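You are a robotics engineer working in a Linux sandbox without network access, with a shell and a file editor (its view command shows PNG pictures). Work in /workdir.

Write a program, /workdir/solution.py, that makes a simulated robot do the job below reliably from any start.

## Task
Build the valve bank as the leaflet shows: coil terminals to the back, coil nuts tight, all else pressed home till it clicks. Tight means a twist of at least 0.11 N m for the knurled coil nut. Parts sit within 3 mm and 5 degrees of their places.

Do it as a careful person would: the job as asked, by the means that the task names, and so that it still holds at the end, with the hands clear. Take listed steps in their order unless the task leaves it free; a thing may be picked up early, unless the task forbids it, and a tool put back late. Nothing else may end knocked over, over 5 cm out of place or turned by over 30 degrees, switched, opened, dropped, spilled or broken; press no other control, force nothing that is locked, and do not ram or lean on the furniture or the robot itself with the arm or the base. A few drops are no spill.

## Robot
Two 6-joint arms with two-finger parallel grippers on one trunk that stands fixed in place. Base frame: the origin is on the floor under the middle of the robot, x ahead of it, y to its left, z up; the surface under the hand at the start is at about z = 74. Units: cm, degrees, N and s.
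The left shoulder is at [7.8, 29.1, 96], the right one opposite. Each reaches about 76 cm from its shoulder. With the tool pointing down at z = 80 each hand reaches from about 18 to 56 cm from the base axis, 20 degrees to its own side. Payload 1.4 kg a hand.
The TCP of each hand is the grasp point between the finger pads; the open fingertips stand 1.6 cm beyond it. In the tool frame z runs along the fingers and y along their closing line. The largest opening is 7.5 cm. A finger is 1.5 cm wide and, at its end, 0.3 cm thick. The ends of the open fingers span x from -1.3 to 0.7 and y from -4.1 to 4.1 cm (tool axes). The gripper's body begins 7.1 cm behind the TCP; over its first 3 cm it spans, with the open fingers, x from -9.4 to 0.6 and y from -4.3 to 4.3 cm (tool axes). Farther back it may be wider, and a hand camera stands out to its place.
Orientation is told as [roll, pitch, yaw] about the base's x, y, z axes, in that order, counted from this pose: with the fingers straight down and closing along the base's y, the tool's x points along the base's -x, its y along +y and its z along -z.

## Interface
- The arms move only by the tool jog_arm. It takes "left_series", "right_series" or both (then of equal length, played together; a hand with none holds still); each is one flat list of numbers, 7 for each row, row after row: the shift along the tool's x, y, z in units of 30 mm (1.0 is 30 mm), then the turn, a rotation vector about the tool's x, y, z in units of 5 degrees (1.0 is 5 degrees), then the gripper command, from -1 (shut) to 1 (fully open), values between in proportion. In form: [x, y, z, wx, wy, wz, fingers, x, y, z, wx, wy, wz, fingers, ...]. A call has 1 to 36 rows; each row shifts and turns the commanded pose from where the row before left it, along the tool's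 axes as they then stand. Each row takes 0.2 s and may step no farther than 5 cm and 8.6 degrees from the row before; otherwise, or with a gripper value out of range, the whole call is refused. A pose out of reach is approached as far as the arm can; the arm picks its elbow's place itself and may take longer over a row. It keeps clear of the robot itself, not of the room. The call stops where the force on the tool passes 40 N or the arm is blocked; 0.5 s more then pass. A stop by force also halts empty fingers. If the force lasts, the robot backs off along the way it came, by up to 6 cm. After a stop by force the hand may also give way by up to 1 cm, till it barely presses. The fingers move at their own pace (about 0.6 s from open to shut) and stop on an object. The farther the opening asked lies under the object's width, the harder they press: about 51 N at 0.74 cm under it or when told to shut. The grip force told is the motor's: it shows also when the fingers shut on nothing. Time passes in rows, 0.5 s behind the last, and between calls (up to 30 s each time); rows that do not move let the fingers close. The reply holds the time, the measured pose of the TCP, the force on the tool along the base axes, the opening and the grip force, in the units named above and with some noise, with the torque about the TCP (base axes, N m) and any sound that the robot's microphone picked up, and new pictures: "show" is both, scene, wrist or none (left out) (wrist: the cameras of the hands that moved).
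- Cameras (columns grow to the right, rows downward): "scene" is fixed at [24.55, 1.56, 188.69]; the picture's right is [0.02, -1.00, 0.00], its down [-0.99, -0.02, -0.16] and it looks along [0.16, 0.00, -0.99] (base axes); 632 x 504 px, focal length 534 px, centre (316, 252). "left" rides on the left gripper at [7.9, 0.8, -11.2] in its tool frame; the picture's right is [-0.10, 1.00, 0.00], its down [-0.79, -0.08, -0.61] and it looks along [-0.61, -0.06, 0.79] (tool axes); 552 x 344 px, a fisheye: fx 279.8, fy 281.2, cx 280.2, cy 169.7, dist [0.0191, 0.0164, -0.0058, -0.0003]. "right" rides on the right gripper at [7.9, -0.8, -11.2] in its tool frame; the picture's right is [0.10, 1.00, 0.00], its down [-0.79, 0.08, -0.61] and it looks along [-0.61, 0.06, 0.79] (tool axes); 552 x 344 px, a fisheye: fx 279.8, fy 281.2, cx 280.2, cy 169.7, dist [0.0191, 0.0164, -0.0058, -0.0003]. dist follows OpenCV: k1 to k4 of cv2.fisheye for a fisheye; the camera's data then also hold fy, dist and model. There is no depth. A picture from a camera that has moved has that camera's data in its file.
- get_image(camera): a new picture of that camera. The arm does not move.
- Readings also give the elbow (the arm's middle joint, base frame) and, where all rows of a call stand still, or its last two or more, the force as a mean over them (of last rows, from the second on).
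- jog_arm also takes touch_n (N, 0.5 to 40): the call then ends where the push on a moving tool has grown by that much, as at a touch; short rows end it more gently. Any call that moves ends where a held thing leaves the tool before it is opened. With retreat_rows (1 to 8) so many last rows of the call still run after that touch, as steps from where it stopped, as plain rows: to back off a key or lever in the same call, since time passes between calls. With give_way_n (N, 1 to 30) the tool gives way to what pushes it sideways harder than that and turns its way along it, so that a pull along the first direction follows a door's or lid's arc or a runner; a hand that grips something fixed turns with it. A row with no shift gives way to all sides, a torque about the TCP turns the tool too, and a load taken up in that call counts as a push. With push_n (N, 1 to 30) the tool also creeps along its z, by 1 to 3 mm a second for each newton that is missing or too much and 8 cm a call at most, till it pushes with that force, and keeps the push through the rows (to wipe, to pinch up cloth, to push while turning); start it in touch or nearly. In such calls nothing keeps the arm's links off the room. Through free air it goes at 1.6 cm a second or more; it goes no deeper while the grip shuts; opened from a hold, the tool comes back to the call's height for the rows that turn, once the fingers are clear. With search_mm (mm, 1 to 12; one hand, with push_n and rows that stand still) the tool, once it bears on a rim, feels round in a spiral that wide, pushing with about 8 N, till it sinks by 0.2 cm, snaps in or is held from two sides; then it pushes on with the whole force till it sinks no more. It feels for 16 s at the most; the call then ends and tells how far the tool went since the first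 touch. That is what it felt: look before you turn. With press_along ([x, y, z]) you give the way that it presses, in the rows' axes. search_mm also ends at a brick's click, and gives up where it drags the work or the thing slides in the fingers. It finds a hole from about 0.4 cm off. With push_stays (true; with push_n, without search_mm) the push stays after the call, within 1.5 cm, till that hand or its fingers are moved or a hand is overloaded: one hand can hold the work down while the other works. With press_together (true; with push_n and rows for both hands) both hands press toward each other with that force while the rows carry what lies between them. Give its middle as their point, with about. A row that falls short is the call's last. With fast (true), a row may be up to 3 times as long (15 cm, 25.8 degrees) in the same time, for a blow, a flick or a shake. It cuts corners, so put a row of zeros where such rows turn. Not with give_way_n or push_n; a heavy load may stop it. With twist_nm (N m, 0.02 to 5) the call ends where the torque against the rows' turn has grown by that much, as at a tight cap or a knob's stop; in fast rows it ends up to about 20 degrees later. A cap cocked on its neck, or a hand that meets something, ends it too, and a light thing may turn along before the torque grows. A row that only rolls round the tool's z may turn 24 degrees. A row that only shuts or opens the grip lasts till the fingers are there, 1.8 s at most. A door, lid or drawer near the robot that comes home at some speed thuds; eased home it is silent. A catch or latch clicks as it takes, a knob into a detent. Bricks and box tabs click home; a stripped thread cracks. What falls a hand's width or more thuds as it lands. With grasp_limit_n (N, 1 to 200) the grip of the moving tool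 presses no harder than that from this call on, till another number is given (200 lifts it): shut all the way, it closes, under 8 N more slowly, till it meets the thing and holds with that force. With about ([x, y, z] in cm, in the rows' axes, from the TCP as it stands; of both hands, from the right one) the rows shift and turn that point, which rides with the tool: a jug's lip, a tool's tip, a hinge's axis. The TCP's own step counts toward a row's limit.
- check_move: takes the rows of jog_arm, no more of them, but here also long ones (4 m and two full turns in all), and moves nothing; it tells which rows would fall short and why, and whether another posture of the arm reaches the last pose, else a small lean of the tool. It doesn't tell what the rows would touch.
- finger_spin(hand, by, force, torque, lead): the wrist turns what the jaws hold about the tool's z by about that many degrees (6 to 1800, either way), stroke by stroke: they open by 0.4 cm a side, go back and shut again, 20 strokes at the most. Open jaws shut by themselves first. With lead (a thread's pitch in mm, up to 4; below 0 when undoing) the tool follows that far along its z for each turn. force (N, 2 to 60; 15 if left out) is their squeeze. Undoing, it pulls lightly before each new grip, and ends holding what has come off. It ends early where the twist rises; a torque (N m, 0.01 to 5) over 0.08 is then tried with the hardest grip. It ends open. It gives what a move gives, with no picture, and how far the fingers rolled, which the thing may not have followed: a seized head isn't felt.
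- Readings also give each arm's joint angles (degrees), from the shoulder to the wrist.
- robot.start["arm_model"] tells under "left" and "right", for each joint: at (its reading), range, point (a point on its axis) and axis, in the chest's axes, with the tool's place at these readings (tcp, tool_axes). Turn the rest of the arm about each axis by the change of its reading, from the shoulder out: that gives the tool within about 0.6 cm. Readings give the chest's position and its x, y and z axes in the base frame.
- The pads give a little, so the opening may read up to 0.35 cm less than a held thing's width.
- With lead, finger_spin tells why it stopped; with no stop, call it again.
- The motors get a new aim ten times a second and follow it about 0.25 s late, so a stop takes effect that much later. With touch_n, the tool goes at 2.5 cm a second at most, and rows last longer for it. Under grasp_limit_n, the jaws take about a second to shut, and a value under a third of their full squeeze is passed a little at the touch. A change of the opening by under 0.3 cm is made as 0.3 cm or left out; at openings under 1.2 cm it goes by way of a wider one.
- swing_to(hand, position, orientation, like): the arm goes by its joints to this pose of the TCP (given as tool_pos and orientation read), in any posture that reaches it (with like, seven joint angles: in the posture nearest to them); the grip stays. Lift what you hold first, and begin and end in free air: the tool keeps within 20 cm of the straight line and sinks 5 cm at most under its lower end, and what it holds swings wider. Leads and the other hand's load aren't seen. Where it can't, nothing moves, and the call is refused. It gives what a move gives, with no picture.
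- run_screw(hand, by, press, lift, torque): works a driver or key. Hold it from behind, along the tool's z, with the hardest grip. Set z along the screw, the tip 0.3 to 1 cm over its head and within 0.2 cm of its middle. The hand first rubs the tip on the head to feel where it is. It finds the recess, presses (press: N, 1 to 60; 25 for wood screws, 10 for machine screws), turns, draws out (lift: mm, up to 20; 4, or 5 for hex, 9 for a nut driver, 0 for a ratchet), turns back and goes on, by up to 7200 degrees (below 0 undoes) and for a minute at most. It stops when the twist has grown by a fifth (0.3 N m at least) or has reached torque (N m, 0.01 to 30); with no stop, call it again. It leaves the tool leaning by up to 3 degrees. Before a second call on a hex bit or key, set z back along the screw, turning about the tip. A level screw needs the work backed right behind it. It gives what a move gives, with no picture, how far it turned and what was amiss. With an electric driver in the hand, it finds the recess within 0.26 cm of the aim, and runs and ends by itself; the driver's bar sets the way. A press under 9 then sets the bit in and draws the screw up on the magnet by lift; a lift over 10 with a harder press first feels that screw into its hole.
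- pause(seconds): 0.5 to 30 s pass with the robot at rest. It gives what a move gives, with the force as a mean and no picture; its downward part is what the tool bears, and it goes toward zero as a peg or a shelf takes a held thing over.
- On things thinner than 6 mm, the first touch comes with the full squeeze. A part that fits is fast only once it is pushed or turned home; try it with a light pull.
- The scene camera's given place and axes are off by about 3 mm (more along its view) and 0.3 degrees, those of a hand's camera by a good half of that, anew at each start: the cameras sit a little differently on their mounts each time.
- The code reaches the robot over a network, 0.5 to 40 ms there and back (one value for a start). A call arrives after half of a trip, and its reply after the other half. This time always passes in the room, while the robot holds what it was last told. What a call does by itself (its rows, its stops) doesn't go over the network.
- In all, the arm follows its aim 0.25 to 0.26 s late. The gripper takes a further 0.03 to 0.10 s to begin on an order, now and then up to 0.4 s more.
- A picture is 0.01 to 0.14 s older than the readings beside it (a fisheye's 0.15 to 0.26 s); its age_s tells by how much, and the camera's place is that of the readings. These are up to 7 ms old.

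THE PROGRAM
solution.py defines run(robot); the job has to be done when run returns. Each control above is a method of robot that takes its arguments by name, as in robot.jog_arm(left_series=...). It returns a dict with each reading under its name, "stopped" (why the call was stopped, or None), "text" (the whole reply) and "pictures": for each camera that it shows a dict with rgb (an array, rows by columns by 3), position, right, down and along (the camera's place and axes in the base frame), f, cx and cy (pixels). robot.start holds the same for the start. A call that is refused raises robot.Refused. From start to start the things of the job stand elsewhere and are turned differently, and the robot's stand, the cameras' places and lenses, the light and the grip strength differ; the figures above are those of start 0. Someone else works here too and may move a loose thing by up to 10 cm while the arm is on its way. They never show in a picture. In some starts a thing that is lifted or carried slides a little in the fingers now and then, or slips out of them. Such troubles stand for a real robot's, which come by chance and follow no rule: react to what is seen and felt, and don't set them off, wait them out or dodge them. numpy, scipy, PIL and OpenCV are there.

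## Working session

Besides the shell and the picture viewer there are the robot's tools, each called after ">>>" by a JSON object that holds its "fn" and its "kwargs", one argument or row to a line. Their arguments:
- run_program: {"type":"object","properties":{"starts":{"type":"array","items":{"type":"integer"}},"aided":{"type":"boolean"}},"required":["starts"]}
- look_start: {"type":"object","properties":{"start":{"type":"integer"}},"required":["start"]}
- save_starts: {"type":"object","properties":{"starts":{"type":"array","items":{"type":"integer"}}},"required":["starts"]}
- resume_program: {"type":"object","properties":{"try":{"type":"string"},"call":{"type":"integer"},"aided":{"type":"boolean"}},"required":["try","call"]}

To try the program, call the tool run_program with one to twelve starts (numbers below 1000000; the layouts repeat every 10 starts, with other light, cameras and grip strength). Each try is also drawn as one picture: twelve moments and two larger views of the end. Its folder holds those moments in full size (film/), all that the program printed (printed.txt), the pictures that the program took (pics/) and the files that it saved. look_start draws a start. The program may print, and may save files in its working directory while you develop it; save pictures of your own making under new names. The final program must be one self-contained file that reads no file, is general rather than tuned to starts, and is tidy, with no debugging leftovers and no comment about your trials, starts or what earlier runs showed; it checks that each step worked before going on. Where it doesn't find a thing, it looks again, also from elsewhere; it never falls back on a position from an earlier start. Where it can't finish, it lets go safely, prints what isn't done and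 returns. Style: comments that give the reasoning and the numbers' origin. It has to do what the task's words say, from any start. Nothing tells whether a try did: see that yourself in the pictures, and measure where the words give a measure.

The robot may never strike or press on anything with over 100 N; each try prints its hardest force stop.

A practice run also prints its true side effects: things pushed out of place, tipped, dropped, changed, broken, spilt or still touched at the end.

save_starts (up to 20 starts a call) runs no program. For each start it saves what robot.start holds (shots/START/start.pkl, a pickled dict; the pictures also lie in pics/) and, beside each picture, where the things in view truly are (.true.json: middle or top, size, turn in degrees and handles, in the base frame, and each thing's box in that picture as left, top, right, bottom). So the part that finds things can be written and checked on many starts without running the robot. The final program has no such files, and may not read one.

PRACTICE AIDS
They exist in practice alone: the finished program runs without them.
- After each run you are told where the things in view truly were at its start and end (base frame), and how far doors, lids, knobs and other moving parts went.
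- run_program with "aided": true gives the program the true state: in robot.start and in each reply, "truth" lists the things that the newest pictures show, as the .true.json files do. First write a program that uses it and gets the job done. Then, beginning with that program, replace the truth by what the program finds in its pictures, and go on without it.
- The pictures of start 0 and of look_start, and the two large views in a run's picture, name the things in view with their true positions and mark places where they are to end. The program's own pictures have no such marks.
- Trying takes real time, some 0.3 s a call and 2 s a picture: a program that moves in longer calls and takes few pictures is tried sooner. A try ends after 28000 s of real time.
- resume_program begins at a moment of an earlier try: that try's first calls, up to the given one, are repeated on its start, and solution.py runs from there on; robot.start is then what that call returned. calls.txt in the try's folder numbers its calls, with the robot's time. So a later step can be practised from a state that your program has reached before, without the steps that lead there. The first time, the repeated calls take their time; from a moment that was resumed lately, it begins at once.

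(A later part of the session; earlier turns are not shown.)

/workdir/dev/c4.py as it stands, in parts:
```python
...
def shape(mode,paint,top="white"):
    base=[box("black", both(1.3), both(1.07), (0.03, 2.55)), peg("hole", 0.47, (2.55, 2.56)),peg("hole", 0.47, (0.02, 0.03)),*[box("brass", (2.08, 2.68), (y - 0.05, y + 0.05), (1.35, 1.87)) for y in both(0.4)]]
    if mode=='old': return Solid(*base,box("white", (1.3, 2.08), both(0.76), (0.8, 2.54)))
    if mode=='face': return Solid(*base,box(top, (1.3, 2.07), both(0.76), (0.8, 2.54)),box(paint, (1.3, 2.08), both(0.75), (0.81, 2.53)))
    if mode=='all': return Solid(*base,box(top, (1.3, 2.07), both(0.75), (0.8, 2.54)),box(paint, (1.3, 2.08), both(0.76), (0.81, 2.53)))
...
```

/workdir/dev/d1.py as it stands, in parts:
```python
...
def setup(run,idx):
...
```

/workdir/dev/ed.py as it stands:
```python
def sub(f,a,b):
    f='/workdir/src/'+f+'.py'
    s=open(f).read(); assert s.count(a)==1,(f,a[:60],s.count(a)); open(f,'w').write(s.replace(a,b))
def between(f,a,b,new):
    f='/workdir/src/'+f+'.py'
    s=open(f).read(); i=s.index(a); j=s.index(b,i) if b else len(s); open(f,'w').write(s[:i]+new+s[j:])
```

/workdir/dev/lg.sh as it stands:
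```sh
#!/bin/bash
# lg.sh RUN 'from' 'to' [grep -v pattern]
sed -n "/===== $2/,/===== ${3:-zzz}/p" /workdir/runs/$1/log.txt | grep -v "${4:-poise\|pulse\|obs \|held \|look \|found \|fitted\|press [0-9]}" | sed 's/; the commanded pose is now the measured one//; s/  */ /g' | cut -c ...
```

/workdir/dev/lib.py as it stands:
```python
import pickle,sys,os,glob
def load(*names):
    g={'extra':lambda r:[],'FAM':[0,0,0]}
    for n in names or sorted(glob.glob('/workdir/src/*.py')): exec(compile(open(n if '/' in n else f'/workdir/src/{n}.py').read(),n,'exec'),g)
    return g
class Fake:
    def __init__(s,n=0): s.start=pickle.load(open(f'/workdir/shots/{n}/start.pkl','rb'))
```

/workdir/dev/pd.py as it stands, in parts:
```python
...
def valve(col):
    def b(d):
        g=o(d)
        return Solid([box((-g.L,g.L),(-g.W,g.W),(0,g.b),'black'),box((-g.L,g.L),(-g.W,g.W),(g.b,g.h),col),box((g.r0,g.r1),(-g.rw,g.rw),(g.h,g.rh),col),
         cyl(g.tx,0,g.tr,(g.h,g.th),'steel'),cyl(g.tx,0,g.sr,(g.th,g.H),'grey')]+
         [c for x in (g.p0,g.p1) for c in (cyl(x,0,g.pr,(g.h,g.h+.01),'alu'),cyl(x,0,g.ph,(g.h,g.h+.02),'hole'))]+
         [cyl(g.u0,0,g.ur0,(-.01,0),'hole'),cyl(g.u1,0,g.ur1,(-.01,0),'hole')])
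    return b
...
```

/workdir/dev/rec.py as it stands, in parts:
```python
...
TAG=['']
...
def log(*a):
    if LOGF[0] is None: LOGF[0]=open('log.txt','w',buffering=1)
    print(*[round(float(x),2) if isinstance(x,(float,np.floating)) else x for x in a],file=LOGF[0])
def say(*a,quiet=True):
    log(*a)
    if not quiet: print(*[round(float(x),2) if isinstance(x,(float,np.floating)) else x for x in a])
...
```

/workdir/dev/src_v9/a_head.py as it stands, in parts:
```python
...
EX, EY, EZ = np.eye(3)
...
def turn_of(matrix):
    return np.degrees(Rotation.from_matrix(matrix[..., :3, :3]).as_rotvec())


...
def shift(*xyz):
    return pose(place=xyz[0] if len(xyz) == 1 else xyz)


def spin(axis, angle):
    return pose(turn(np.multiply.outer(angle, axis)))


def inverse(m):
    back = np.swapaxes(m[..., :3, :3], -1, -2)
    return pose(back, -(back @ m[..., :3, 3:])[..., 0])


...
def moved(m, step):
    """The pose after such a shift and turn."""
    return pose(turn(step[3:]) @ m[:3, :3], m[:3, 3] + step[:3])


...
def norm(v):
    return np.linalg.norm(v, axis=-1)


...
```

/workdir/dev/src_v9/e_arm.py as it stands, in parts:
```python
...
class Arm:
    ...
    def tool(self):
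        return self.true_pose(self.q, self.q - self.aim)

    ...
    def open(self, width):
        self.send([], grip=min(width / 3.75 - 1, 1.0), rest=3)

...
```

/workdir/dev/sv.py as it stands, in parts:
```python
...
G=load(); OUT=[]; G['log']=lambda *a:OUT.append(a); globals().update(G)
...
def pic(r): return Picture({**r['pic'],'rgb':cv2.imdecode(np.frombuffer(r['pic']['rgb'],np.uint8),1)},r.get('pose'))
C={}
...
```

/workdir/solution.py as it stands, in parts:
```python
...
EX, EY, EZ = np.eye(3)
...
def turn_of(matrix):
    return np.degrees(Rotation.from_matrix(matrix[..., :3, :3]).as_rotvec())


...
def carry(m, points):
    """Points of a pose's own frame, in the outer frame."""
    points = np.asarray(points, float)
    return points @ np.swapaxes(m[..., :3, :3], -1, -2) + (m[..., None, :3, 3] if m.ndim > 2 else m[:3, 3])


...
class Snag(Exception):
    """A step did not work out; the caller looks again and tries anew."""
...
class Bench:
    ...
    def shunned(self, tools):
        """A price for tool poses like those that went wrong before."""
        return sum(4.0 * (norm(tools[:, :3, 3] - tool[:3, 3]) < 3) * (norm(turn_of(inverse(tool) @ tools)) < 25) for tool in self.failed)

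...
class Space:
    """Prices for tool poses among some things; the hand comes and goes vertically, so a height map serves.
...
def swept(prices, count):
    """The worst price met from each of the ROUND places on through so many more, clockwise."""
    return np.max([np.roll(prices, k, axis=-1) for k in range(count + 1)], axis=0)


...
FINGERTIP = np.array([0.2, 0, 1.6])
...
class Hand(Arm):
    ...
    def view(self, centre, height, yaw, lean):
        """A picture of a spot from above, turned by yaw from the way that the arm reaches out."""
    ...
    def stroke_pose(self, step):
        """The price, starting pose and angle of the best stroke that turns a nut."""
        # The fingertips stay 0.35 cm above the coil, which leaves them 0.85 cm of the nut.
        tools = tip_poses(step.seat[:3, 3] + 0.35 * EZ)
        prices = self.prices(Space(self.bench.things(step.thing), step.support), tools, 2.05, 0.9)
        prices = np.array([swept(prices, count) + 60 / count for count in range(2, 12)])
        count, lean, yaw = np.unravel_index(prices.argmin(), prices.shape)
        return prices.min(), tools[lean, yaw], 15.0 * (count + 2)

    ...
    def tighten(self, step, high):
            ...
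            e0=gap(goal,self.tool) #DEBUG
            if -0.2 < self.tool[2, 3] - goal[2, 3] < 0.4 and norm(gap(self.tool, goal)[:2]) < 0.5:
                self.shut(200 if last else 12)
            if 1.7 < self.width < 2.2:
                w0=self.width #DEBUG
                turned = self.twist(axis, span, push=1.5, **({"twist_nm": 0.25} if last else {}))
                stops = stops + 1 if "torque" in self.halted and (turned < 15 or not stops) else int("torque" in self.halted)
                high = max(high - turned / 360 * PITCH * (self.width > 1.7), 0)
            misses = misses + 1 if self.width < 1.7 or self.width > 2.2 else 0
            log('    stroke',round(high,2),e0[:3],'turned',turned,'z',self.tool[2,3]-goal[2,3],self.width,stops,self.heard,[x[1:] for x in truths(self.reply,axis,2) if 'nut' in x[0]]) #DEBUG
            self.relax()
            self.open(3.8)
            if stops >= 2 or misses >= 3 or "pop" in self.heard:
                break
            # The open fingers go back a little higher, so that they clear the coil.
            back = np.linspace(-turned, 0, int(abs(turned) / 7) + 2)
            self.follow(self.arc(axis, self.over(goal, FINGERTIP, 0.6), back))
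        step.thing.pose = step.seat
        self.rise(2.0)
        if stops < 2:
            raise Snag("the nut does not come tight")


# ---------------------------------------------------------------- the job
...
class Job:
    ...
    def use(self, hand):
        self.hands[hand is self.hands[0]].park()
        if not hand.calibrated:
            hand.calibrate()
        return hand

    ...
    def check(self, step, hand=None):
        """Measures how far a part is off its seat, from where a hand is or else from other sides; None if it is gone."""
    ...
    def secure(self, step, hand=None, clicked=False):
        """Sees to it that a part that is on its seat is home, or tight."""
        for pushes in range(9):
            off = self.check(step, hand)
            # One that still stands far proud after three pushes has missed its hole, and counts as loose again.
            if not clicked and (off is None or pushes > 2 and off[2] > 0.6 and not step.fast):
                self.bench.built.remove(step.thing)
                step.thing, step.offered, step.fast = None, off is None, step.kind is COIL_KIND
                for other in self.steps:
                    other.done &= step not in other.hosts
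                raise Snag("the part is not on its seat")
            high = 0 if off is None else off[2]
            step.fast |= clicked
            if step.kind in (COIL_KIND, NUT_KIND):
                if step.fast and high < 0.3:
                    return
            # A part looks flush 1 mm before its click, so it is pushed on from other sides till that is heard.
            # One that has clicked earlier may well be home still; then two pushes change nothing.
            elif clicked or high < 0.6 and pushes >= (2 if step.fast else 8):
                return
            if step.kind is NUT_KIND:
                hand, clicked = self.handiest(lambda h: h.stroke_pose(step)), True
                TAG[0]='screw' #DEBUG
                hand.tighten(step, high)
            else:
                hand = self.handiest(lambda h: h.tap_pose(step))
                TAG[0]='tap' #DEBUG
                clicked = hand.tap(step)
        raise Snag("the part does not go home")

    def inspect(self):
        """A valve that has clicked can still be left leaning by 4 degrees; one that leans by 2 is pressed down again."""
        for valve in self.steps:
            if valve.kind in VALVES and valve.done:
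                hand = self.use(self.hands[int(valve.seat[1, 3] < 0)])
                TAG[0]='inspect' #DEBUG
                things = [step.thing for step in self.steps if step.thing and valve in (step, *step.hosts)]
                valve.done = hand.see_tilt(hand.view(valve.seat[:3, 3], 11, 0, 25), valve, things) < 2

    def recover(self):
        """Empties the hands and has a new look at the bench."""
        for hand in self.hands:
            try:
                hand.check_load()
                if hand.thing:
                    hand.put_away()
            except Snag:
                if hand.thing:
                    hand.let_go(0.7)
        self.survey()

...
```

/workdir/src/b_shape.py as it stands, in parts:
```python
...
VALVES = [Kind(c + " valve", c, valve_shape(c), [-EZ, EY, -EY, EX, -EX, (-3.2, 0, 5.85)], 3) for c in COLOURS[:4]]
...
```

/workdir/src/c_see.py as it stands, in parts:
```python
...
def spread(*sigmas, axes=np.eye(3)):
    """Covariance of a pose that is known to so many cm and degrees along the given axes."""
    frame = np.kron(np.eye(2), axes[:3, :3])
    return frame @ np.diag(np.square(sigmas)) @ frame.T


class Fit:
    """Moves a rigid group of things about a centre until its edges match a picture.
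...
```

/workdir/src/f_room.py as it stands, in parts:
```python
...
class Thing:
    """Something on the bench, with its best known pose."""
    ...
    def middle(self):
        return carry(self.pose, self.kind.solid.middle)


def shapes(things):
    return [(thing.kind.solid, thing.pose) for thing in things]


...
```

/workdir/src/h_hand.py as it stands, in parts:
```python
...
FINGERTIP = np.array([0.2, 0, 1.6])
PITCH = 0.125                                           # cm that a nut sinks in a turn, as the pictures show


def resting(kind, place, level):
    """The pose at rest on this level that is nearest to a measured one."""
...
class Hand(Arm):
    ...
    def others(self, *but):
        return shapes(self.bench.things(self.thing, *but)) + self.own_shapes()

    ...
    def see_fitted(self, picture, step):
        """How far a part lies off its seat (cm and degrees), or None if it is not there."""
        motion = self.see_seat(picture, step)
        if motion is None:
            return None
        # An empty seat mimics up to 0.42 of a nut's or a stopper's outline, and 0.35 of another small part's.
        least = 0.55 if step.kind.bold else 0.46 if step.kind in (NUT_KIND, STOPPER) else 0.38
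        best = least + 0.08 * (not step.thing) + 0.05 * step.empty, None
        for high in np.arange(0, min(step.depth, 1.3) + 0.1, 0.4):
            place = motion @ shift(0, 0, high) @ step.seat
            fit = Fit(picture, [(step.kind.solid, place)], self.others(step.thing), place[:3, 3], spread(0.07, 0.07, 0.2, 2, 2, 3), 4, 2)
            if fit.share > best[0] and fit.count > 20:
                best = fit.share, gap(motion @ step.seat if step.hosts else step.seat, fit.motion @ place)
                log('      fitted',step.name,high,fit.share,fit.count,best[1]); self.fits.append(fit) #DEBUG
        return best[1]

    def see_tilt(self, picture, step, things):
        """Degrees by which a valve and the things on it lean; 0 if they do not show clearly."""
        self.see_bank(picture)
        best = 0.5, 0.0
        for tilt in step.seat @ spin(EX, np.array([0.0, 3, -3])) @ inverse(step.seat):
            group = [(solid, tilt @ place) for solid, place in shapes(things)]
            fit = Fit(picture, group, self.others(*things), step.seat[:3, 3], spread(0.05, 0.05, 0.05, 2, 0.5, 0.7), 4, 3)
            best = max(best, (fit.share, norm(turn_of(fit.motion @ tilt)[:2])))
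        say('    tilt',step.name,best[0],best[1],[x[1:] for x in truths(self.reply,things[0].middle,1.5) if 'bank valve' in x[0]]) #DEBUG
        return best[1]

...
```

```bash
cd /workdir; cp -r src dev/src_v10; cat > /tmp/e1.py <<'EOF'
from ed import *
sub('h_hand','''PITCH = 0.125                                           # cm that a nut sinks in a turn, as the pictures show
''','''PITCH = 0.125                                           # cm that a nut sinks in a turn, as the pictures show
# Ways in which a valve may lean: to either side, on an edge of its foot 1.1 cm off its middle.
LEANS = [shift(0, -1.1 * side, 0) @ spin(EX, side * angle) @ shift(0, 1.1 * side, 0) for angle in (3, 6, 9) for side in (1, -1)]
''')
sub('h_hand','''        for high in np.arange(0, min(step.depth, 1.3) + 0.1, 0.4):
            place = motion @ shift(0, 0, high) @ step.seat
            fit =''','''        starts = [shift(0, 0, high) @ step.seat for high in np.arange(0, min(step.depth, 1.3) + 0.1, 0.4)]
        for place in motion @ (starts + [step.seat @ lean for lean in LEANS if step.kind in VALVES]):
            fit =''')
sub('h_hand',"log('      fitted',step.name,high,fit.share","log('      fitted',step.name,fit.share")
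between('h_hand','''        best = 0.5, 0.0
        for tilt in step.seat @ spin''','''        say('    tilt',step.name''','''        best = 0.5, 0.0
        for tilt in step.seat @ [np.eye(4), *LEANS] @ inverse(step.seat):
            group = [(solid, tilt @ place) for solid, place in shapes(things)]
            fit = Fit(picture, group, self.others(*things), step.seat[:3, 3], spread(0.05, 0.05, 0.05, 2, 1, 0.7), 4, 3)
            best = max(best, (fit.share, norm(turn_of(fit.motion @ tilt)[:2])))
''')
EOF
cat dev/ed.py; PYTHONPATH=dev python3 /tmp/e1.py; grep -n -A12 "def see_tilt" src/h_hand.py; grep -n "inspect\|tilt" runs/038_start1001*/log.txt | head -20; ls dev
```

```text
def sub(f,a,b):
    f='/workdir/src/'+f+'.py'
    s=open(f).read(); assert s.count(a)==1,(f,a[:60],s.count(a)); open(f,'w').write(s.replace(a,b))
def between(f,a,b,new):
    f='/workdir/src/'+f+'.py'
    s=open(f).read(); i=s.index(a); j=s.index(b,i) if b else len(s); open(f,'w').write(s[:i]+new+s[j:])
165:    def see_tilt(self, picture, step, things):
166-        """Degrees by which a valve and the things on it lean; 0 if they do not show clearly."""
167-        self.see_bank(picture)
168-        best = 0.5, 0.0
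169-        for tilt in step.seat @ [np.eye(4), *LEANS] @ inverse(step.seat):
170-            group = [(solid, tilt @ place) for solid, place in shapes(things)]
171-            fit = Fit(picture, group, self.others(*things), step.seat[:3, 3], spread(0.05, 0.05, 0.05, 2, 1, 0.7), 4, 3)
172-            best = max(best, (fit.share, norm(turn_of(fit.motion @ tilt)[:2])))
173-        say('    tilt',step.name,best[0],best[1],[x[1:] for x in truths(self.reply,things[0].middle,1.5) if 'bank valve' in x[0]]) #DEBUG
174-        return best[1]
175-
176-    def see_twist(self, picture, coil, motion):
177-        """Degrees by which a coil stands turned on its tube; 0 if it does not show clearly."""
3432:    look 445 inspect 5751.3
3434:    tilt blue valve 0.88 0.15 []
3435:    look 446 inspect 5755.1
3437:    tilt green valve 0.85 0.85 []
3438:    look 447 inspect 5773.0
3440:    tilt yellow valve 0.85 0.36 []
3441:    look 448 inspect 5777.0
3443:    tilt orange valve 0.81 0.64 []
b1.py
base0.py
blk.npy
c1.py
c2.py
c3.py
c4.py
c5.py
cal003.pkl
cal003b.pkl
cam.py
ck.py
d1.py
deck.py
dims.py
e1.py
e10.py
e11.py
e12.py
e2.py
e20.py
e21.py
e22.py
e23.py
e3.py
e30.py
e31.py
e32.py
e4.py
e40.py
e41.py
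e7.py
e8.py
e9.py
ed.py
eng.py
f1.py
f2.py
f3.py
fg.py
final.sh
h1.py
h2.py
h3.py
h4.py
i1.py
k1.py
k2.py
kin.py
lay0.pkl
lay0b.pkl
lay1.pkl
lay1b.pkl
lay2.pkl
lay2b.pkl
lay3.pkl
lay3b.pkl
lay4.pkl
lay4b.pkl
lay5.pkl
lay5b.pkl
lay6.pkl
lay6b.pkl
lay7.pkl
lay7b.pkl
lay8.pkl
lay8b.pkl
lay9.pkl
lay9b.pkl
lg.sh
lib.py
m1.py
mans.pkl
masks.pkl
md.pkl
md2.pkl
mem.py
mk.sh
models.py
mont.py
n1.py
n10.py
n11.py
n2.py
n3.py
n4.py
n5.py
n6.py
n7.py
n8.py
n9.py
ncases.pkl
o1.pkl
o1.py
o1_stopper.pkl
o2.py
or.py
ov.py
p1.py
p2.py
p3.py
p4.py
p5.py
p6.py
p7.py
paints.pkl
pd.py
pf.py
plot.py
pr.py
rec.py
rect.py
rv.py
s1.py
s10.py
s11.py
s2.py
s3.py
s4.py
s5.py
s6.py
s7.py
s8.py
s9.py
sc.py
show.py
sl.py
src_v1
src_v10
src_v2
src_v3
src_v4
src_v5
src_v6
src_v7
src_v7b
src_v8
src_v9
st.py
sv.py
t1.py
t2.py
t3.py
t4.py
t5.py
t6.py
t7.py
t8.py
tr.py
undef.py
v1.py
viz.py
w1.py
x.py
zoom.py
```

```bash
cd /workdir/dev; cat > t20.py <<'EOF'
# tilt tests on recorded pictures
from sv import *
from d1 import setup
G['say']=lambda *a,**k:OUT.append(a)
G['truths']=lambda *a:[]
def prep(run,idx,upto=None):
    d=glob.glob('/workdir/runs/'+run+'*')[0]
    if d not in C: C[d]=setup(run,idx)
    J,B,hands,R=C[d]; r=R[idx]; h=hands[r['side']=='right']
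    B.built=[];B.loose=[]
    for s in J.steps: s.thing=None
    for l in open(d+'/log.txt'):
        if l.startswith(f'    look {idx} '): break
        m=re.match(r'    pressed (.*) True (True|False)',l)
        if m:
            s=next(s for s in J.steps if s.name==m[1])
            if not s.thing: s.thing=Thing(s.kind,s.seat); B.built.append(s.thing)
    h.q,h.aim,h.errors,h.width=r['q'],r['aim'],r['errors'].copy(),r['width']
    h.base=h.base+(r['tool'][:3,3]-h.tool[:3,3])
    h.mount=moved(inverse(h.tool)@r['pose'],-h.errors[18:24])
    h.doubt=np.diag((h.spread*np.r_[np.full(24,0.08),np.ones(6)])**2)
    return J,h,pic(r)
if __name__=='__main__':
  for d in sorted(glob.glob('/workdir/runs/038_*')):
    run=os.path.basename(d)[:13]; R=pickle.load(open(d+'/rec.pkl','rb')); ids=[i for i,r in enumerate(R) if r['tag']=='inspect'][:4]; del R
    out=[]
    for k,i in enumerate(ids):
        J,h,P=prep(run,i); v=J.steps[k]; things=[s.thing for s in J.steps if s.thing and v in (s,*s.hosts)]
        t0=time.time(); a=h.see_tilt(P,v,things); out.append(f"{OUT[-1][2]:.2f}/{a:.1f}")
    print(run,out,round(time.time()-t0,1),flush=True)
    if '1001' in run:
        for i in range(205,216):
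            J,h,P=prep(run,i)
            if P.bend is None: continue
            v=J.steps[3]; things=[s.thing for s in J.steps if s.thing and v in (s,*s.hosts)]
            a=h.see_tilt(P,v,things); sh=OUT[-1][2]; J,h,P=prep(run,i); v=J.steps[3]
            print('   ',i,C[d][3][i]['tag'],round(sh,2),round(a,1),h.see_fitted(P,v),flush=True)
    C.clear()
EOF
timeout 500 python3 t20.py
```

```text
038_start1000 ['0.89/0.8', '0.89/1.5', '0.82/0.1', '0.80/0.1'] 0.6
038_start1001 ['0.87/0.1', '0.85/1.1', '0.84/0.5', '0.82/0.8'] 0.6
    205 screw 0.79 1.6 [-0.   0.  -0.1  2.1 -0.7 -0.4]
    206 screw 0.8 0.3 [-0.   0.  -0.1  0.1 -0.6 -0.4]
    207 screw 0.82 1.0 [-0.   0.  -0.1  0.7 -0.6 -0.5]
    208 screw 0.81 3.8 [-0.   0.1  0.  -3.9 -0.1 -0.8]
    209 screw 0.74 7.5 [-0.   0.   0.1 -7.3 -0.1 -0.3]Traceback (most recent call last):
  File "/workdir/dev/t20.py", line 33, in <module>
    J,h,P=prep(run,i)
          ~~~~^^^^^^^
  File "/workdir/dev/t20.py", line 18, in prep
    h.q,h.aim,h.errors,h.width=r['q'],r['aim'],r['errors'].copy(),r['width']
                               ~^^^^^
KeyError: 'q'
```

```bash
cd /workdir/dev; python3 - <<'EOF'
s=open('t20.py').read()
s=s.replace("""        for i in range(205,216):
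            J,h,P=prep(run,i)
            if P.bend is None: continue
""","""        for i in range(205,216):
            if C[d][3][i]['side']=='scene': continue
            J,h,P=prep(run,i)
""")
open('t20.py','w').write(s)
EOF
timeout 550 python3 t20.py; cd ..; W=200 dev/lg.sh 038_start1001 'nut on the orange valve' 'stopper in the yellow valve' 'poise\|pulse\|lower\|obs\|rest\|held' | head -70
```

```text
038_start1000 ['0.89/0.8', '0.89/1.5', '0.82/0.1', '0.80/0.1'] 0.6
038_start1001 ['0.87/0.1', '0.85/1.1', '0.84/0.5', '0.82/0.8'] 0.6
    205 screw 0.79 1.6 [-0.   0.  -0.1  2.1 -0.7 -0.4]
    206 screw 0.8 0.3 [-0.   0.  -0.1  0.1 -0.6 -0.4]
    207 screw 0.82 1.0 [-0.   0.  -0.1  0.7 -0.6 -0.5]
    208 screw 0.81 3.8 [-0.   0.1  0.  -3.9 -0.1 -0.8]
    209 screw 0.74 7.5 [-0.   0.   0.1 -7.3 -0.1 -0.3]
    211 check nut on the orange valve 0.88 9.0 [ 0.   0.   0.2 -8.1  0.5  0.1]
    212 check nut on the orange valve 0.89 9.0 [-0.   0.   0.2 -8.3  0.3 -0.2]
    213 check nut on the orange valve 0.87 9.1 [ 0.   0.   0.1 -7.7  0.5  0.8]
    215 check nut on the orange valve 0.87 9.1 [ 0.   0.   0.2 -7.2  0.5  0.1]
038_start1002 ['0.88/0.9', '0.88/0.7', '0.83/0.4', '0.79/0.6'] 0.6
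038_start1003 ['0.90/0.6', '0.86/0.1', '0.83/0.1', '0.79/0.4'] 0.6
038_start1004 ['0.89/2.2', '0.83/3.8', '0.82/0.4', '0.75/0.3'] 0.6
038_start1005 ['0.89/0.2', '0.86/0.1', '0.82/0.2', '0.77/0.1'] 0.6
038_start1006 ['0.83/1.0', '0.78/0.9', '0.74/0.3', '0.67/0.6'] 0.6
038_start1007 ['0.86/0.7', '0.83/0.7', '0.82/0.4', '0.68/0.2'] 0.6
038_start1008 ['0.91/0.9', '0.84/0.7', '0.82/0.1', '0.68/0.5'] 0.6
038_start1009 ['0.89/0.6', '0.87/0.6', '0.85/0.1', '0.74/0.3'] 0.6
038_start1018 ['0.87/1.7', '0.82/0.4', '0.77/0.3', '0.74/0.1'] 0.5
===== nut on the orange valve 2095.9 2528.0 1949
 later silencer [ 69.63 -25.62 74.88] 3.29
 later nut [68.43 -9.26 74.61] 12.45
 pick nut R [68.43 -9.26 74.61] lean 50.0 yaw 60.0 w 2.05 $ 11.25 15.23 True False
 look 181 pick nut 2534.9
 find nut [0.15 0.15 0. ] 0
 look 182 confirm nut 2543.3
 find nut [-0.46 -0.15 0. ] 0
 confirm nut [68.06 -9.33 74.61] True
== hard nut [68.06 -9.33 74.61] 35.81 10.08 [-3. -5.2 0. ]
 pick nut R [68.06 -9.33 74.61] lean 52.5 yaw 61.47 w 2.05 $ 7.58 30.66 False False
 look 183 pick nut 2578.9
 find nut [0.46 0.31 0. ] 0
 pick nut R [68.51 -9.18 74.61] lean 52.5 yaw 62.09 w 2.05 $ 15.37 38.44 False False
 look 184 pick nut 2584.2
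 touch False 0.35 0.51
 grasp nut width 1.94 2.05 57.1 [-0.26 -0.03 -0.35 -0.58 -0.21 -0.48]
 look 185 pick nut 2597.0
 collar 0.8 0.39 0.04
 look 186 put 2607.8
 later silencer [ 69.63 -25.62 74.88] 3.41
 pick nut R [43.17 -6.84 74.61] lean 30.0 yaw 63.39 w 2.05 $ 0.44 3.09 True False
 look 187 pick nut 2622.4
 find nut [-0.15 -0.15 0. ] 0
 pick nut R [42.99 -7.05 74.61] lean 30.0 yaw 64.89 w 2.05 $ 0.44 3.09 True False
 look 188 pick nut 2626.7
 touch True 0.09 0.02
 grasp nut width 1.95 2.05 57.1 [ 0.04 0.04 0.04 -0.02 0.22 -0.6 ]
 look 189 pick nut 2634.5
 collar 0.88 0.41 0.11
 look 190 insert nut on the orange valve 2641.8
 collar 0.88 0.3 0.11
 look 191 insert nut on the orange valve 2647.7
 entry 1 [ 0.07 0.11 0.46 -0.29 0.08 0.27]
 press 3 [56.65 -6.63 83.56] [1.7, 0.4, 7.4] 1.95 
 press 5 [56.66 -6.61 83.6 ] [-3.5, -0.4, 6.6] 1.95 
 pull 36.78 0.1 [ -0.35 0.08 0.65 -0.83 2.08 -115.44] [-9.3, -5.9, -11.5]
 pressed nut on the orange valve True False [ -0.35 0.08 0.65 -0.83 2.08 -115.44]
 look 192 check nut on the orange valve 2662.5
 fitted nut on the orange valve 0.4 0.86 122 [ 0. -0.02 0.59 -0.85 -1.08 -0.03]
 off nut on the orange valve [ 0. -0.02 0.59 -0.85 -1.08 -0.03] []
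 stroke 10.23 120.0 45.0 90.0
 look 193 screw 2673.0
 stroke 0.55 [0.24 0.19 0.25] turned 118.18 z 0.07 1.99 0 []
 look 194 screw 2705.6
 stroke 0.51 [-0.03 -0.01 0.23] turned 117.26 z 0.66 2.02 0 []
 look 195 screw 2725.8
 stroke 0.47 [0.07 0.02 0.16] turned 117.36 z 0.26 1.98 0 []
 look 196 screw 2744.1
 stroke 0.43 [-0.02 0. 0.07] turned 118.25 z 0.22 1.99 0 []
 look 197 screw 2765.1
 stroke 0.39 [-0.07 0. -0.11] turned 117.35 z 0.03 2.02 0 []
 look 198 screw 2784.5
 stroke 0.35 [-0.13 -0.02 -0.04] turned 117.61 z 0.06 1.98 0 []
 look 199 screw 2806.8
 stroke 0.31 [-0.05 -0.01 0.13] turned 117.25 z 0.24 2.03 0 []
 look 200 screw 2826.8
 stroke 0.27 [-0.08 0.06 0.18] turned 117.39 z 0.27 1.99 0 []
 look 201 screw 2851.0
 stroke 0.23 [-0.24 -0.03 -0.13] turned 117.32 z -0.01 2.0 0 []
 look 202 screw 2874.4
 stroke 0.19 [-0.04 0.04 0.16] turned 117.4 z 0.23 1.99 0 []
 look 203 screw 2895.1
 twist 0.73 []
 stroke 0.14 [-0.03 0.12 0.14] turned 118.85 z 0.22 1.99 0 []
 look 204 screw 2915.8
 twist 0.39 []
 stroke 0.1 [-0.05 0.08 0.11] turned 117.54 z 0.35 2.02 0 []
 look 205 screw 2935.3
 twist 1.33 []
```

```bash
cd /workdir; grep -n "tilt\|inspect" runs/038_start1004*/log.txt runs/038_start1018*/log.txt| cut -c1-140; grep -h "stroke [0-9]" runs/038_*/log.txt | grep -v turned | awk '{print $3,$4}' | sort | uniq -c; W=200 dev/lg.sh 038_start1001 'nut on the orange valve' 'stopper in the yellow valve' 'poise\|pulse\|lower\|obs\|rest\|held' | sed -n 70,90p
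```

```text
runs/038_start1004/log.txt:2285:    look 244 inspect 3063.0
runs/038_start1004/log.txt:2287:    tilt blue valve 0.9 2.52 []
runs/038_start1004/log.txt:2288:    look 245 inspect 3081.3
runs/038_start1004/log.txt:2290:    tilt green valve 0.83 3.81 []
runs/038_start1004/log.txt:2291:    look 246 inspect 3085.1
runs/038_start1004/log.txt:2293:    tilt yellow valve 0.82 0.4 []
runs/038_start1004/log.txt:2294:    look 247 inspect 3088.8
runs/038_start1004/log.txt:2296:    tilt orange valve 0.76 0.06 []
runs/038_start1004/log.txt:2414:    look 258 inspect 3289.7
runs/038_start1004/log.txt:2416:    tilt blue valve 0.87 0.11 []
runs/038_start1004/log.txt:2417:    look 259 inspect 3307.9
runs/038_start1004/log.txt:2419:    tilt green valve 0.86 0.39 []
runs/038_start1004/log.txt:2420:    look 260 inspect 3311.8
runs/038_start1004/log.txt:2422:    tilt yellow valve 0.8 0.07 []
runs/038_start1004/log.txt:2423:    look 261 inspect 3315.6
runs/038_start1004/log.txt:2425:    tilt orange valve 0.77 0.16 []
runs/038_start1018/log.txt:2281:    look 264 inspect 3283.7
runs/038_start1018/log.txt:2283:    tilt blue valve 0.87 1.24 []
runs/038_start1018/log.txt:2284:    look 265 inspect 3287.7
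runs/038_start1018/log.txt:2286:    tilt green valve 0.83 0.3 []
runs/038_start1018/log.txt:2287:    look 266 inspect 3291.6
runs/038_start1018/log.txt:2289:    tilt yellow valve 0.77 0.47 []
runs/038_start1018/log.txt:2290:    look 267 inspect 3295.4
runs/038_start1018/log.txt:2292:    tilt orange valve 0.74 0.06 []
      1 105.0 35.0
      1 105.0 40.0
      1 120.0 30.0
      2 120.0 35.0
      1 120.0 40.0
      3 120.0 45.0
      1 120.0 50.0
      1 135.0 25.0
      4 135.0 35.0
      2 135.0 45.0
      1 150.0 25.0
      1 150.0 30.0
      2 150.0 35.0
     12 165.0 10.0
      8 165.0 15.0
      3 165.0 20.0
      1 165.0 25.0
 twist 1.33 []
 stroke 0.06 [-0.03 -0.01 0.21] turned 118.59 z 0.3 1.99 0 []
 look 206 screw 2956.6
 twist 0.66 []
 stroke 0.02 [-0.02 -0. 0.1 ] turned 117.33 z 0.18 1.99 0 []
 look 207 screw 2982.4
 twist 0.71 []
 stroke 0.02 [0.01 0.05 0.12] turned 54.0 z -0.32 0.0 0 []
 look 208 screw 2997.5
 twist -0.13 []
 stroke 0.02 [ 0.06 -0.09 0.15] turned 27.82 z -0.38 0.0 0 []
 look 209 screw 3012.4
 twist -0.24 []
 stroke 0.02 [0.02 0.03 0.06] turned 27.78 z -0.45 0.0 0 []
SNAG nut on the orange valve Snag('the nut does not come tight') ['attempt', '<lambda>', 'secure', 'tighten']
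 look 210 survey
 found gauge [ 43.09 -16.61 76.09] clear 0
 found silencer [ 69.61 -25.61 74.88] clear 0
 found silencer [ 45.51 -26.61 74.88] clear 0
 found nipple [ 29.27 -19.87 74.87] clear 0
 found stopper [ 51.4 -27.23 74.63] clear 0
```

```bash
cd /workdir; cat > /tmp/e2.py <<'EOF'
from ed import *
sub('h_hand','''        prices = self.prices(Space(self.bench.things(step.thing), step.support), tools, 2.05, 0.9)
        prices = np.array([swept(prices, count) + 60 / count for count in range(2, 12)])
''','''        # Leaning fingers end in a corner. The nut's axis goes through the middle of the pads 0.4 cm above that.
        leans = np.maximum(np.arcsin(-tools[..., 2, 0]), 0)
        middles = FINGERTIP * EZ + np.multiply.outer(0.58 - 0.4 * np.cos(2 * leans) / np.cos(leans), EX)
        tools[..., :2, 3] += (step.seat[:3, 3] - carry(tools, middles[..., None, :])[..., 0, :])[..., :2]
        prices = self.prices(Space(self.bench.things(step.thing), step.support), tools, 2.05, 0.9)
        prices = np.array([swept(prices, count) + 60 / count for count in range(2, 12)]) + self.bench.shunned(tools)
''')
sub('f_room','''norm(tools[:, :3, 3] - tool[:3, 3]) < 3''','''norm(tools[..., :3, 3] - tool[:3, 3]) < 3''')
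sub('a_head','''    return np.degrees(Rotation.from_matrix(matrix[..., :3, :3]).as_rotvec())
''','''    flat = Rotation.from_matrix(matrix[..., :3, :3].reshape(-1, 3, 3)).as_rotvec()
    return np.degrees(flat).reshape(matrix.shape[:-2] + (3,))
''')
sub('h_hand','''            misses = misses + 1 if self.width < 1.7 or self.width > 2.2 else 0
''','''            # Fingers that slip off the nut lever the valve over, so that is not tried again.
            misses = 3 if self.width < 1.7 else (misses + 1) * (self.width > 2.2)
''')
sub('h_hand','''        if stops < 2:
            raise Snag("the nut does not come tight")''','''        if stops < 2:
            self.bench.failed.append(start)
            step.hosts[0].done = False
            raise Snag("the nut does not come tight")''')
sub('i_job','''            off = self.check(step, hand)
            # One that''','''            off = self.check(step, hand)
            if off is None and step.hosts and not self.upright(step.hosts[0]):
                step.fast |= clicked
                raise Snag("its valve leans")
            # One that''')
between('i_job','''    def inspect(self):''','''    def recover(self):''','''    def upright(self, valve):
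        """Whether a valve stands straight. It can be left leaning after its click; from 2 degrees on it is pressed down again."""
        hand = self.use(self.hands[int(valve.seat[1, 3] < 0)])
        TAG[0]='inspect' #DEBUG
        things = [step.thing for step in self.steps if step.thing and valve in (step, *step.hosts)]
        valve.done = hand.see_tilt(hand.view(valve.seat[:3, 3], 11, 0, 25), valve, things) < 2
        return valve.done

    def inspect(self):
        for step in self.steps:
            if step.kind in VALVES and step.done:
                self.upright(step)

''')
EOF
PYTHONPATH=dev python3 /tmp/e2.py; dev/mk.sh; python3 dev/undef.py solution.py; cat dev/mk.sh dev/rec.py; cat dev/e40.py | head -60
```

```text
undefined set()
unknown self attrs {'STEP'}
unused set()
#!/bin/bash
cd /workdir; cat src/*.py dev/rec.py "$@" > solution.py; python3 -m py_compile solution.py

import pickle, time, os, sys
np.set_printoptions(precision=2,suppress=True,linewidth=200)
REC=[]; LAGS=[]
TAG=['']
LOGF=[None]
def log(*a):
    if LOGF[0] is None: LOGF[0]=open('log.txt','w',buffering=1)
    print(*[round(float(x),2) if isinstance(x,(float,np.floating)) else x for x in a],file=LOGF[0])
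def say(*a,quiet=True):
    log(*a)
    if not quiet: print(*[round(float(x),2) if isinstance(x,(float,np.floating)) else x for x in a])
def small(p): return {**p,'rgb':cv2.imencode('.jpg',p['rgb'],[1,97,cv2.IMWRITE_JPEG_SAMPLING_FACTOR,cv2.IMWRITE_JPEG_SAMPLING_FACTOR_444])[1].tobytes()}
def dump():
    pickle.dump([{**r,'fits':[dict(pixels=f.edges.pixels.astype('f4'),matched=f.matched.astype('f2'),share=f.share) for f in r.get('fits',[]) if hasattr(f,'edges')]} for r in REC],open('rec.pkl','wb'))
    pickle.dump(LAGS,open('lags.pkl','wb'))
def extra(reply):
    return [l for l in reply['text'].split('\n') if not l.startswith(('time','left_','right_','chest','left j','right j','stops so far'))]
def truths(reply,near,r=2.5):
    T=reply.get('truth'); T=T['things'] if isinstance(T,dict) else T
    return [(x['name'],x['centre'],x['yaw'],x['tilt']) for x in T or [] if norm(np.array(x['centre'])-near)<r]
T0=time.time()


def SKIP(step): return time.time()-T0>4500

def SKIP(step): return True
```

```bash
cd /workdir; cat src/g_plan.py | sed -n 1,140p
```

```text
# ---------------------------------------------------------------- grips
# Spots on a finger's inner face (tool x, z) that may meet a part, and a price for lying near the edge.
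PADS = [(0.2, 1.25, 2.5), (-0.1, 1.1, 1.2), (-0.37, 1.14, 1.5), (-0.35, 0.9, 1.2), (-0.15, 0.6, 0.4), (-0.5, 0.1, 0.0)]
ROUND = np.arange(0.0, 360, 15)


class Grips:
    """The ways to hold a kind of part, as poses of the tool in the part's frame.

    Each family is a closing axis, a width, the points to grip, a price, and whether the part can be fitted so held.
    """

    def __init__(self, *families):
        rows = []
        for axis, width, points, price, fits in families:
            across = unit(np.cross(axis, EZ if abs(axis[2]) < 0.5 else EY))
            for sign, point, (x, z, edge) in itertools.product((1, -1), points, PADS):
                frame = pose(np.column_stack([across, sign * axis, np.cross(across, sign * axis)]), point)
                rows += [(tool, point, width, price + edge, fits) for tool in frame @ spin(EY, np.arange(0.0, 360, 10)) @ shift(-x, 0, -z)]
        self.tools, self.points, self.widths, self.prices, self.fits = map(np.array, zip(*rows))


def stem_grips(width, heights, length):
    return Grips((EY, width, [(0, 0, z) for z in heights], 0, True), (EZ, length, [(0, 0, length / 2)], 7, False))


VALVE_GRIPS = Grips((EY, 2.2, [(-0.2, 0, 1.8)], 0, True), (EY, 2.2, [(-2.4, 0, 2.0), (2.4, 0, 2.0)], 5, False),
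                    (EZ, BODY, [(-1.3, 0, 1.4)], 0, False), (EZ, BODY, [(-2.7, y, 1.4) for y in both(0.3)], 4, False),
                    (EX, 0.78, [(TUBE, 0, 4.3), (TUBE, 0, 5.0)], 1, False),
                    *[(axis, 0.78, [(TUBE, 0, 4.6)], 5, False) for axis in unit(np.array([(1, 1, 0), (1, -1, 0)]))])
GRIPS = {PLATE: Grips((EY, 2.2, [(0, 0, 1.1)], 0, True), (EY, 2.2, [(-2.4, 0, 1.1), (2.4, 0, 1.1)], 5, False),
                      (EZ, 1.78, [(x, 0, 0.9) for x in (-2.4, 0, 2.4)], 2, False)),
         COIL_KIND: Grips((EY, 2.14, [(0, 0, 1.6)], 0, True), (EZ, 2.52, [(0, 0, 1.3)], 2, False)),
         NUT_KIND: Grips((EY, 2.05, [(0, 0, 0.65), (0, 0, 0.85)], 0, True), (EZ, NUT, [(0, 0, 0.6)], 2, False)),
         STOPPER: stem_grips(1.27, [2.05], 2.8), SILENCER: stem_grips(1.78, [3.1], 5.04),
         NIPPLE: stem_grips(1.74, [2.45], 5.02), GAUGE: Grips((EY, 3.9, [(0, 0, 3.25)], 0, True)),
         **dict.fromkeys(VALVES, VALVE_GRIPS)}


def hand_points():
    """Points round the fingers' rims (x, z, thickness), and on the gripper's body, its motor and the camera."""
    corners = np.array([(0.63, -5.1, 2.3), (0.63, -1.1, 0.67), (0.58, 1.6, 0.3), (-0.8, 1.6, 0.3),
                        (-2.52, -1.1, 0.67), (-4.87, -5.1, 2.3)])
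    rim = np.vstack([np.linspace(a, b, int(norm(b - a) / 0.65) + 1, endpoint=False) for a, b in zip(corners, corners[1:])])

    def block(*spans):
        grid = np.stack(np.meshgrid(*[np.linspace(a, b, int((b - a) / 2.3) + 2) for a, b in spans]), axis=-1).reshape(-1, 3)
        return grid[np.isclose(grid[:, :, None], spans).any(axis=(1, 2))]

    camera = carry(shift(7.9, 0, -11.2) @ spin(EY, -37.7), block(both(1.15), both(2.4), (-2.4, 0.7)))
    return rim, np.vstack([block((-9.4, 0.8), both(4.6), (-10, -7.0)), block((-6, 0.6), both(4.3), (-7.0, -5.1)),
                           block((-8.6, -0.2), both(4.2), (-21, -12)), block((2, 6.5), both(1.5), (-13, -11)), camera])


FINGER_RIM, HAND_BODY = hand_points()
SHUT_BODY = HAND_BODY * np.where((HAND_BODY[:, 2:] > -7) * EY, 2.4 / 4.3, 1)     # with the fingers' roots drawn in
WRIST_MOTOR = carry(spin(EZ, ROUND[::3]), [(3.0, 0, 9.0)])[:, 0]      # its end, in the fifth joint's frame


def finger_points(tools, widths, gaps, swept=True):
    """Points of both fingers, opened by a gap a side; if swept, also where they pass as they shut."""
    x, z, thick = FINGER_RIM.T
    gaps = np.broadcast_to(gaps, widths.shape)[:, None]
    inner = 0 * thick + (0.1 if swept else gaps) + 0 * gaps
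    y = widths[:, None] / 2 + np.hstack([inner, (inner + gaps + thick) / 2, gaps + thick])
    y = np.hstack([y, -y])
    return carry(tools, np.stack([np.tile(x, 6) + 0 * y, y, np.tile(z, 6) + 0 * y], axis=-1))


def lowest_tip(tools):
    """Height of the fingers' lowest corner, for level closing lines."""
    return carry(tools, [(0.58, 0, 1.6), (-0.8, 0, 1.6)])[..., 2].min(axis=-1)


def headroom(heights, points):
    return (points[..., 2] - heights[cells(points)]).min(axis=-1)


class Space:
    """Prices for tool poses among some things; the hand comes and goes vertically, so a height map serves.

    lift is how far above each pose the arm has to reach as well.
    """

    def __init__(self, things, support, lift=0.0):
        heights, self.lift = height_map(things), shift(0, 0, lift)
        # What is no higher than the part's support may be touched; the rest needs a margin from above too.
        self.near = [(widened(heights + 0.6 * m * (heights > support + 0.1), m), price) for m, price in ((0.2, 0), (0.4, 3), (0.8, 1))]
        self.far = [(widened(heights, m) + 0.8 * m, price) for m, price in ((0.8, 0), (1.4, 3), (2.4, 0.7))]

    def price(self, arm, tools, widths, gaps):
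        q = arm.joints_for(np.array([tools, self.lift @ tools]))
        room, elbow = arm.room(q).min(axis=0), q[..., 2].min(axis=0)
        # Best are a slight lean toward the camera, which then sees the part well, and joints far from their ends.
        lean = np.degrees(np.arcsin(np.clip(-tools[:, 2, 0], -1, 1)))
        out = np.maximum(1 - room / 15, 0) ** 2 * 4 + ((lean - 10) / 30) ** 2
        # A nearly straight elbow magnifies the friction in the force reading, and under 40 degrees leaves less than 1 cm.
        out = np.where((room > 1) & (elbow > 28), out + np.maximum(60 - elbow, 0) ** 2 / 220 + 0.7 * np.maximum(40 - elbow, 0), np.inf)
        live = np.flatnonzero(out < np.inf)
        for some in [live[batch] for batch in batches(len(live), 400)]:
            body = np.hstack([carry(tools[some], HAND_BODY if widths.any() else SHUT_BODY), carry(arm.frames(q[0, some])[4], WRIST_MOTOR)])
            for maps, points in ((self.near, finger_points(tools[some], widths[some], gaps[some])), (self.far, body)):
                where = cells(points)
                for heights, price in maps:
                    out[some] += np.where((points[..., 2] < heights[where]).any(axis=1), price or np.inf, 0)
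        return out


def underside(kind, place):
    return carry(place, kind.solid.points)[:, 2].min()


@functools.lru_cache(None)
def usable(kind, up):
    """The grips that come from above, close about level and miss the part, when this way of its frame is up.

    Each comes with a price, which is high if the fingers pass within 0.8 cm over the part.
    """
    grips, up, out = GRIPS[kind], unit(np.array(up, float)), []
    slant = np.abs(grips.tools[:, :3, 1] @ up)
    for g in np.flatnonzero((grips.tools[:, :3, 2] @ up < -0.3) & (slant < (0.3 if kind.round else 0.1))):
        points = np.vstack([finger_points(grips.tools[[g]], grips.widths[[g]], 0.25, False)[0], carry(grips.tools[g], HAND_BODY)])
        points = points[norm(np.cross(points - kind.solid.middle, up)) < kind.solid.radius]
        air = kind.solid.cast(points + 30 * up, np.tile(-up, (len(points), 1)))[0].min() - 30 if len(points) else np.inf
        if air > 0.3:
            out.append((g, 8 * (air < 0.8)))
    return np.array(out, int).reshape(-1, 2)


class Options:
    """Every way for either arm to hold a part at any of some poses, with its price.

    skews lean the hand a little more, and tilt and turn it off the part's faces; the shutting fingers then right the part.
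    """

    def __init__(self, arms, space, kind, places, gaps=(0.7,), skews=((0, 0, 0),)):
        grips, low = GRIPS[kind], underside(kind, places[0])
        rows = [(*np.zeros((3, 0), int), *np.zeros((2, 0)), np.zeros((0, 4, 4)), np.zeros(0, bool))]
        ways = [usable(kind, tuple(place[2, :3].round(2))) for place in places]
```

```bash
cd /workdir/dev; cat s11.py; timeout 500 python3 s11.py 038_ | cut -c1-260
```

```text
# surveys of start shots / runs with arms masked
from sv import *
def check(name,n,P,arms):
    OUT.clear(); t0=time.time()
    try: B=Bench(P,arms)
    except Snag as e: print(name,'FAIL',e); return
    steps=leaflet_steps(); B.survey(P,arms,[s.kind for s in steps])
    ref=pickle.load(open(f'/workdir/dev/lay{n%10}.pkl','rb')); off=B.manifold.pose[:3,3]-ref[0][1][:3,3]
    K={k.name:k for k in GRIPS}; miss=[]; refs=[Thing(K[a],m) for a,m in ref if a in K]
    for t in refs:
        e=min([norm((u.middle-off-t.middle)[:2]) for u in B.at_hand(t.kind)],default=99)
        if e>1.6: miss.append(f"{t.kind.name} {t.middle[:2].round()}")
    F=[o for o in OUT if 'found' in o[0] and o[1]!='rack']; good=[];bad=[]
    for o in F:
        e=min(norm((o[2]-off-t.middle)[:2]) for t in refs if t.kind.name==o[1])
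        (good if e<1.6 else bad).append((o[3],o[1],o[2][:2].round()))
    good.sort(key=lambda g:g[0])
    lf=[m for a,m in ref if a=='leaflet']; le=(B.fixed[1].pose[:2,3]-off[:2]-lf[0][:2,3]) if lf else None
    rk=[m for a,m in ref if a=='rack']; re_=[t.pose[:2,3]-off[:2]-rk[0][:2,3] for t in B.fixed if t.kind is RACK]
    print(name,'off',off[:2],'leaf',le,'rack',re_,'miss',miss,'phantom',[(b[0],b[1],b[2]) for b in bad],'faint',sum(g[0]=='faint' for g in good),round(time.time()-t0),flush=True)
    return B
if __name__=='__main__':
  for a in sys.argv[1:]:
    if a.isdigit():
        n=int(a); F=Fake(n); arms=[s for side in ('left','right') for s in Arm(F,side).silhouette()]
        check(a,n,Picture(F.start['pictures']['scene']),arms)
    else:
      for d in sorted(glob.glob('/workdir/runs/'+a+'*/rec.pkl')):
        R=pickle.load(open(d,'rb')); n=int(d.split('/')[-2].split('start')[1]); F=Fake(0); arms=[]
        for side in ('left','right'):
            A=Arm(F,side); A.q=PARK*[A.outward,1,1,1,1,1]; arms+=A.silhouette()
        check(d.split('/')[-2],n,pic(R[0]),arms)
038_start1000 off [0.6 0.8] leaf [-0.   0.5] rack [array([ 0.2, -0.2])] miss [] phantom [] faint 3 12
038_start1001 off [ 1.1 -0.1] leaf [0.5 0. ] rack [array([ 0.1, -0.3])] miss [] phantom [] faint 0 12
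038_start1002 off [ 0.3 -0.4] leaf [0.5 1.5] rack [array([-3.4, -2.2])] miss ['silencer [ 61. -21.]', 'silencer [ 42. -36.]', 'nut [ 48. -53.]', 'nut [ 36. -28.]', 'nut [ 30. -39.]'] phantom [('faint', 'nut', array([ 76., -41.])), ('faint', 'silencer', array([
038_start1003 off [ 0.4 -0.3] leaf [-0.6 -0.4] rack [array([0.1, 0.1])] miss ['silencer [ 52. -20.]'] phantom [] faint 0 14
038_start1004 off [0.6 0.5] leaf [-0.  0.] rack [array([ 0. , -0.2])] miss [] phantom [] faint 1 12
038_start1005 off [-0.8  0.1] leaf [-0.   0.5] rack [array([0.1, 0.1])] miss [] phantom [] faint 1 12
038_start1006 off [-0.9 -0.3] leaf [-0.  0.] rack [array([-0.1,  0.1])] miss [] phantom [] faint 0 13
038_start1007 off [ 0. -0.] leaf [-0.  0.] rack [array([ 0.2, -0.1])] miss [] phantom [] faint 3 13
038_start1008 off [-0.3 -0.1] leaf [-0.  -0.1] rack [array([ 0. , -0.2])] miss [] phantom [] faint 2 12
038_start1009 off [-1.2  0.3] leaf [-0.   0.5] rack [array([ 0.1, -0. ])] miss [] phantom [] faint 1 10
038_start1018 off [ 0.5 -0.7] leaf [-0.  -0.1] rack [array([ 0.2, -0.5])] miss [] phantom [] faint 1 13
```

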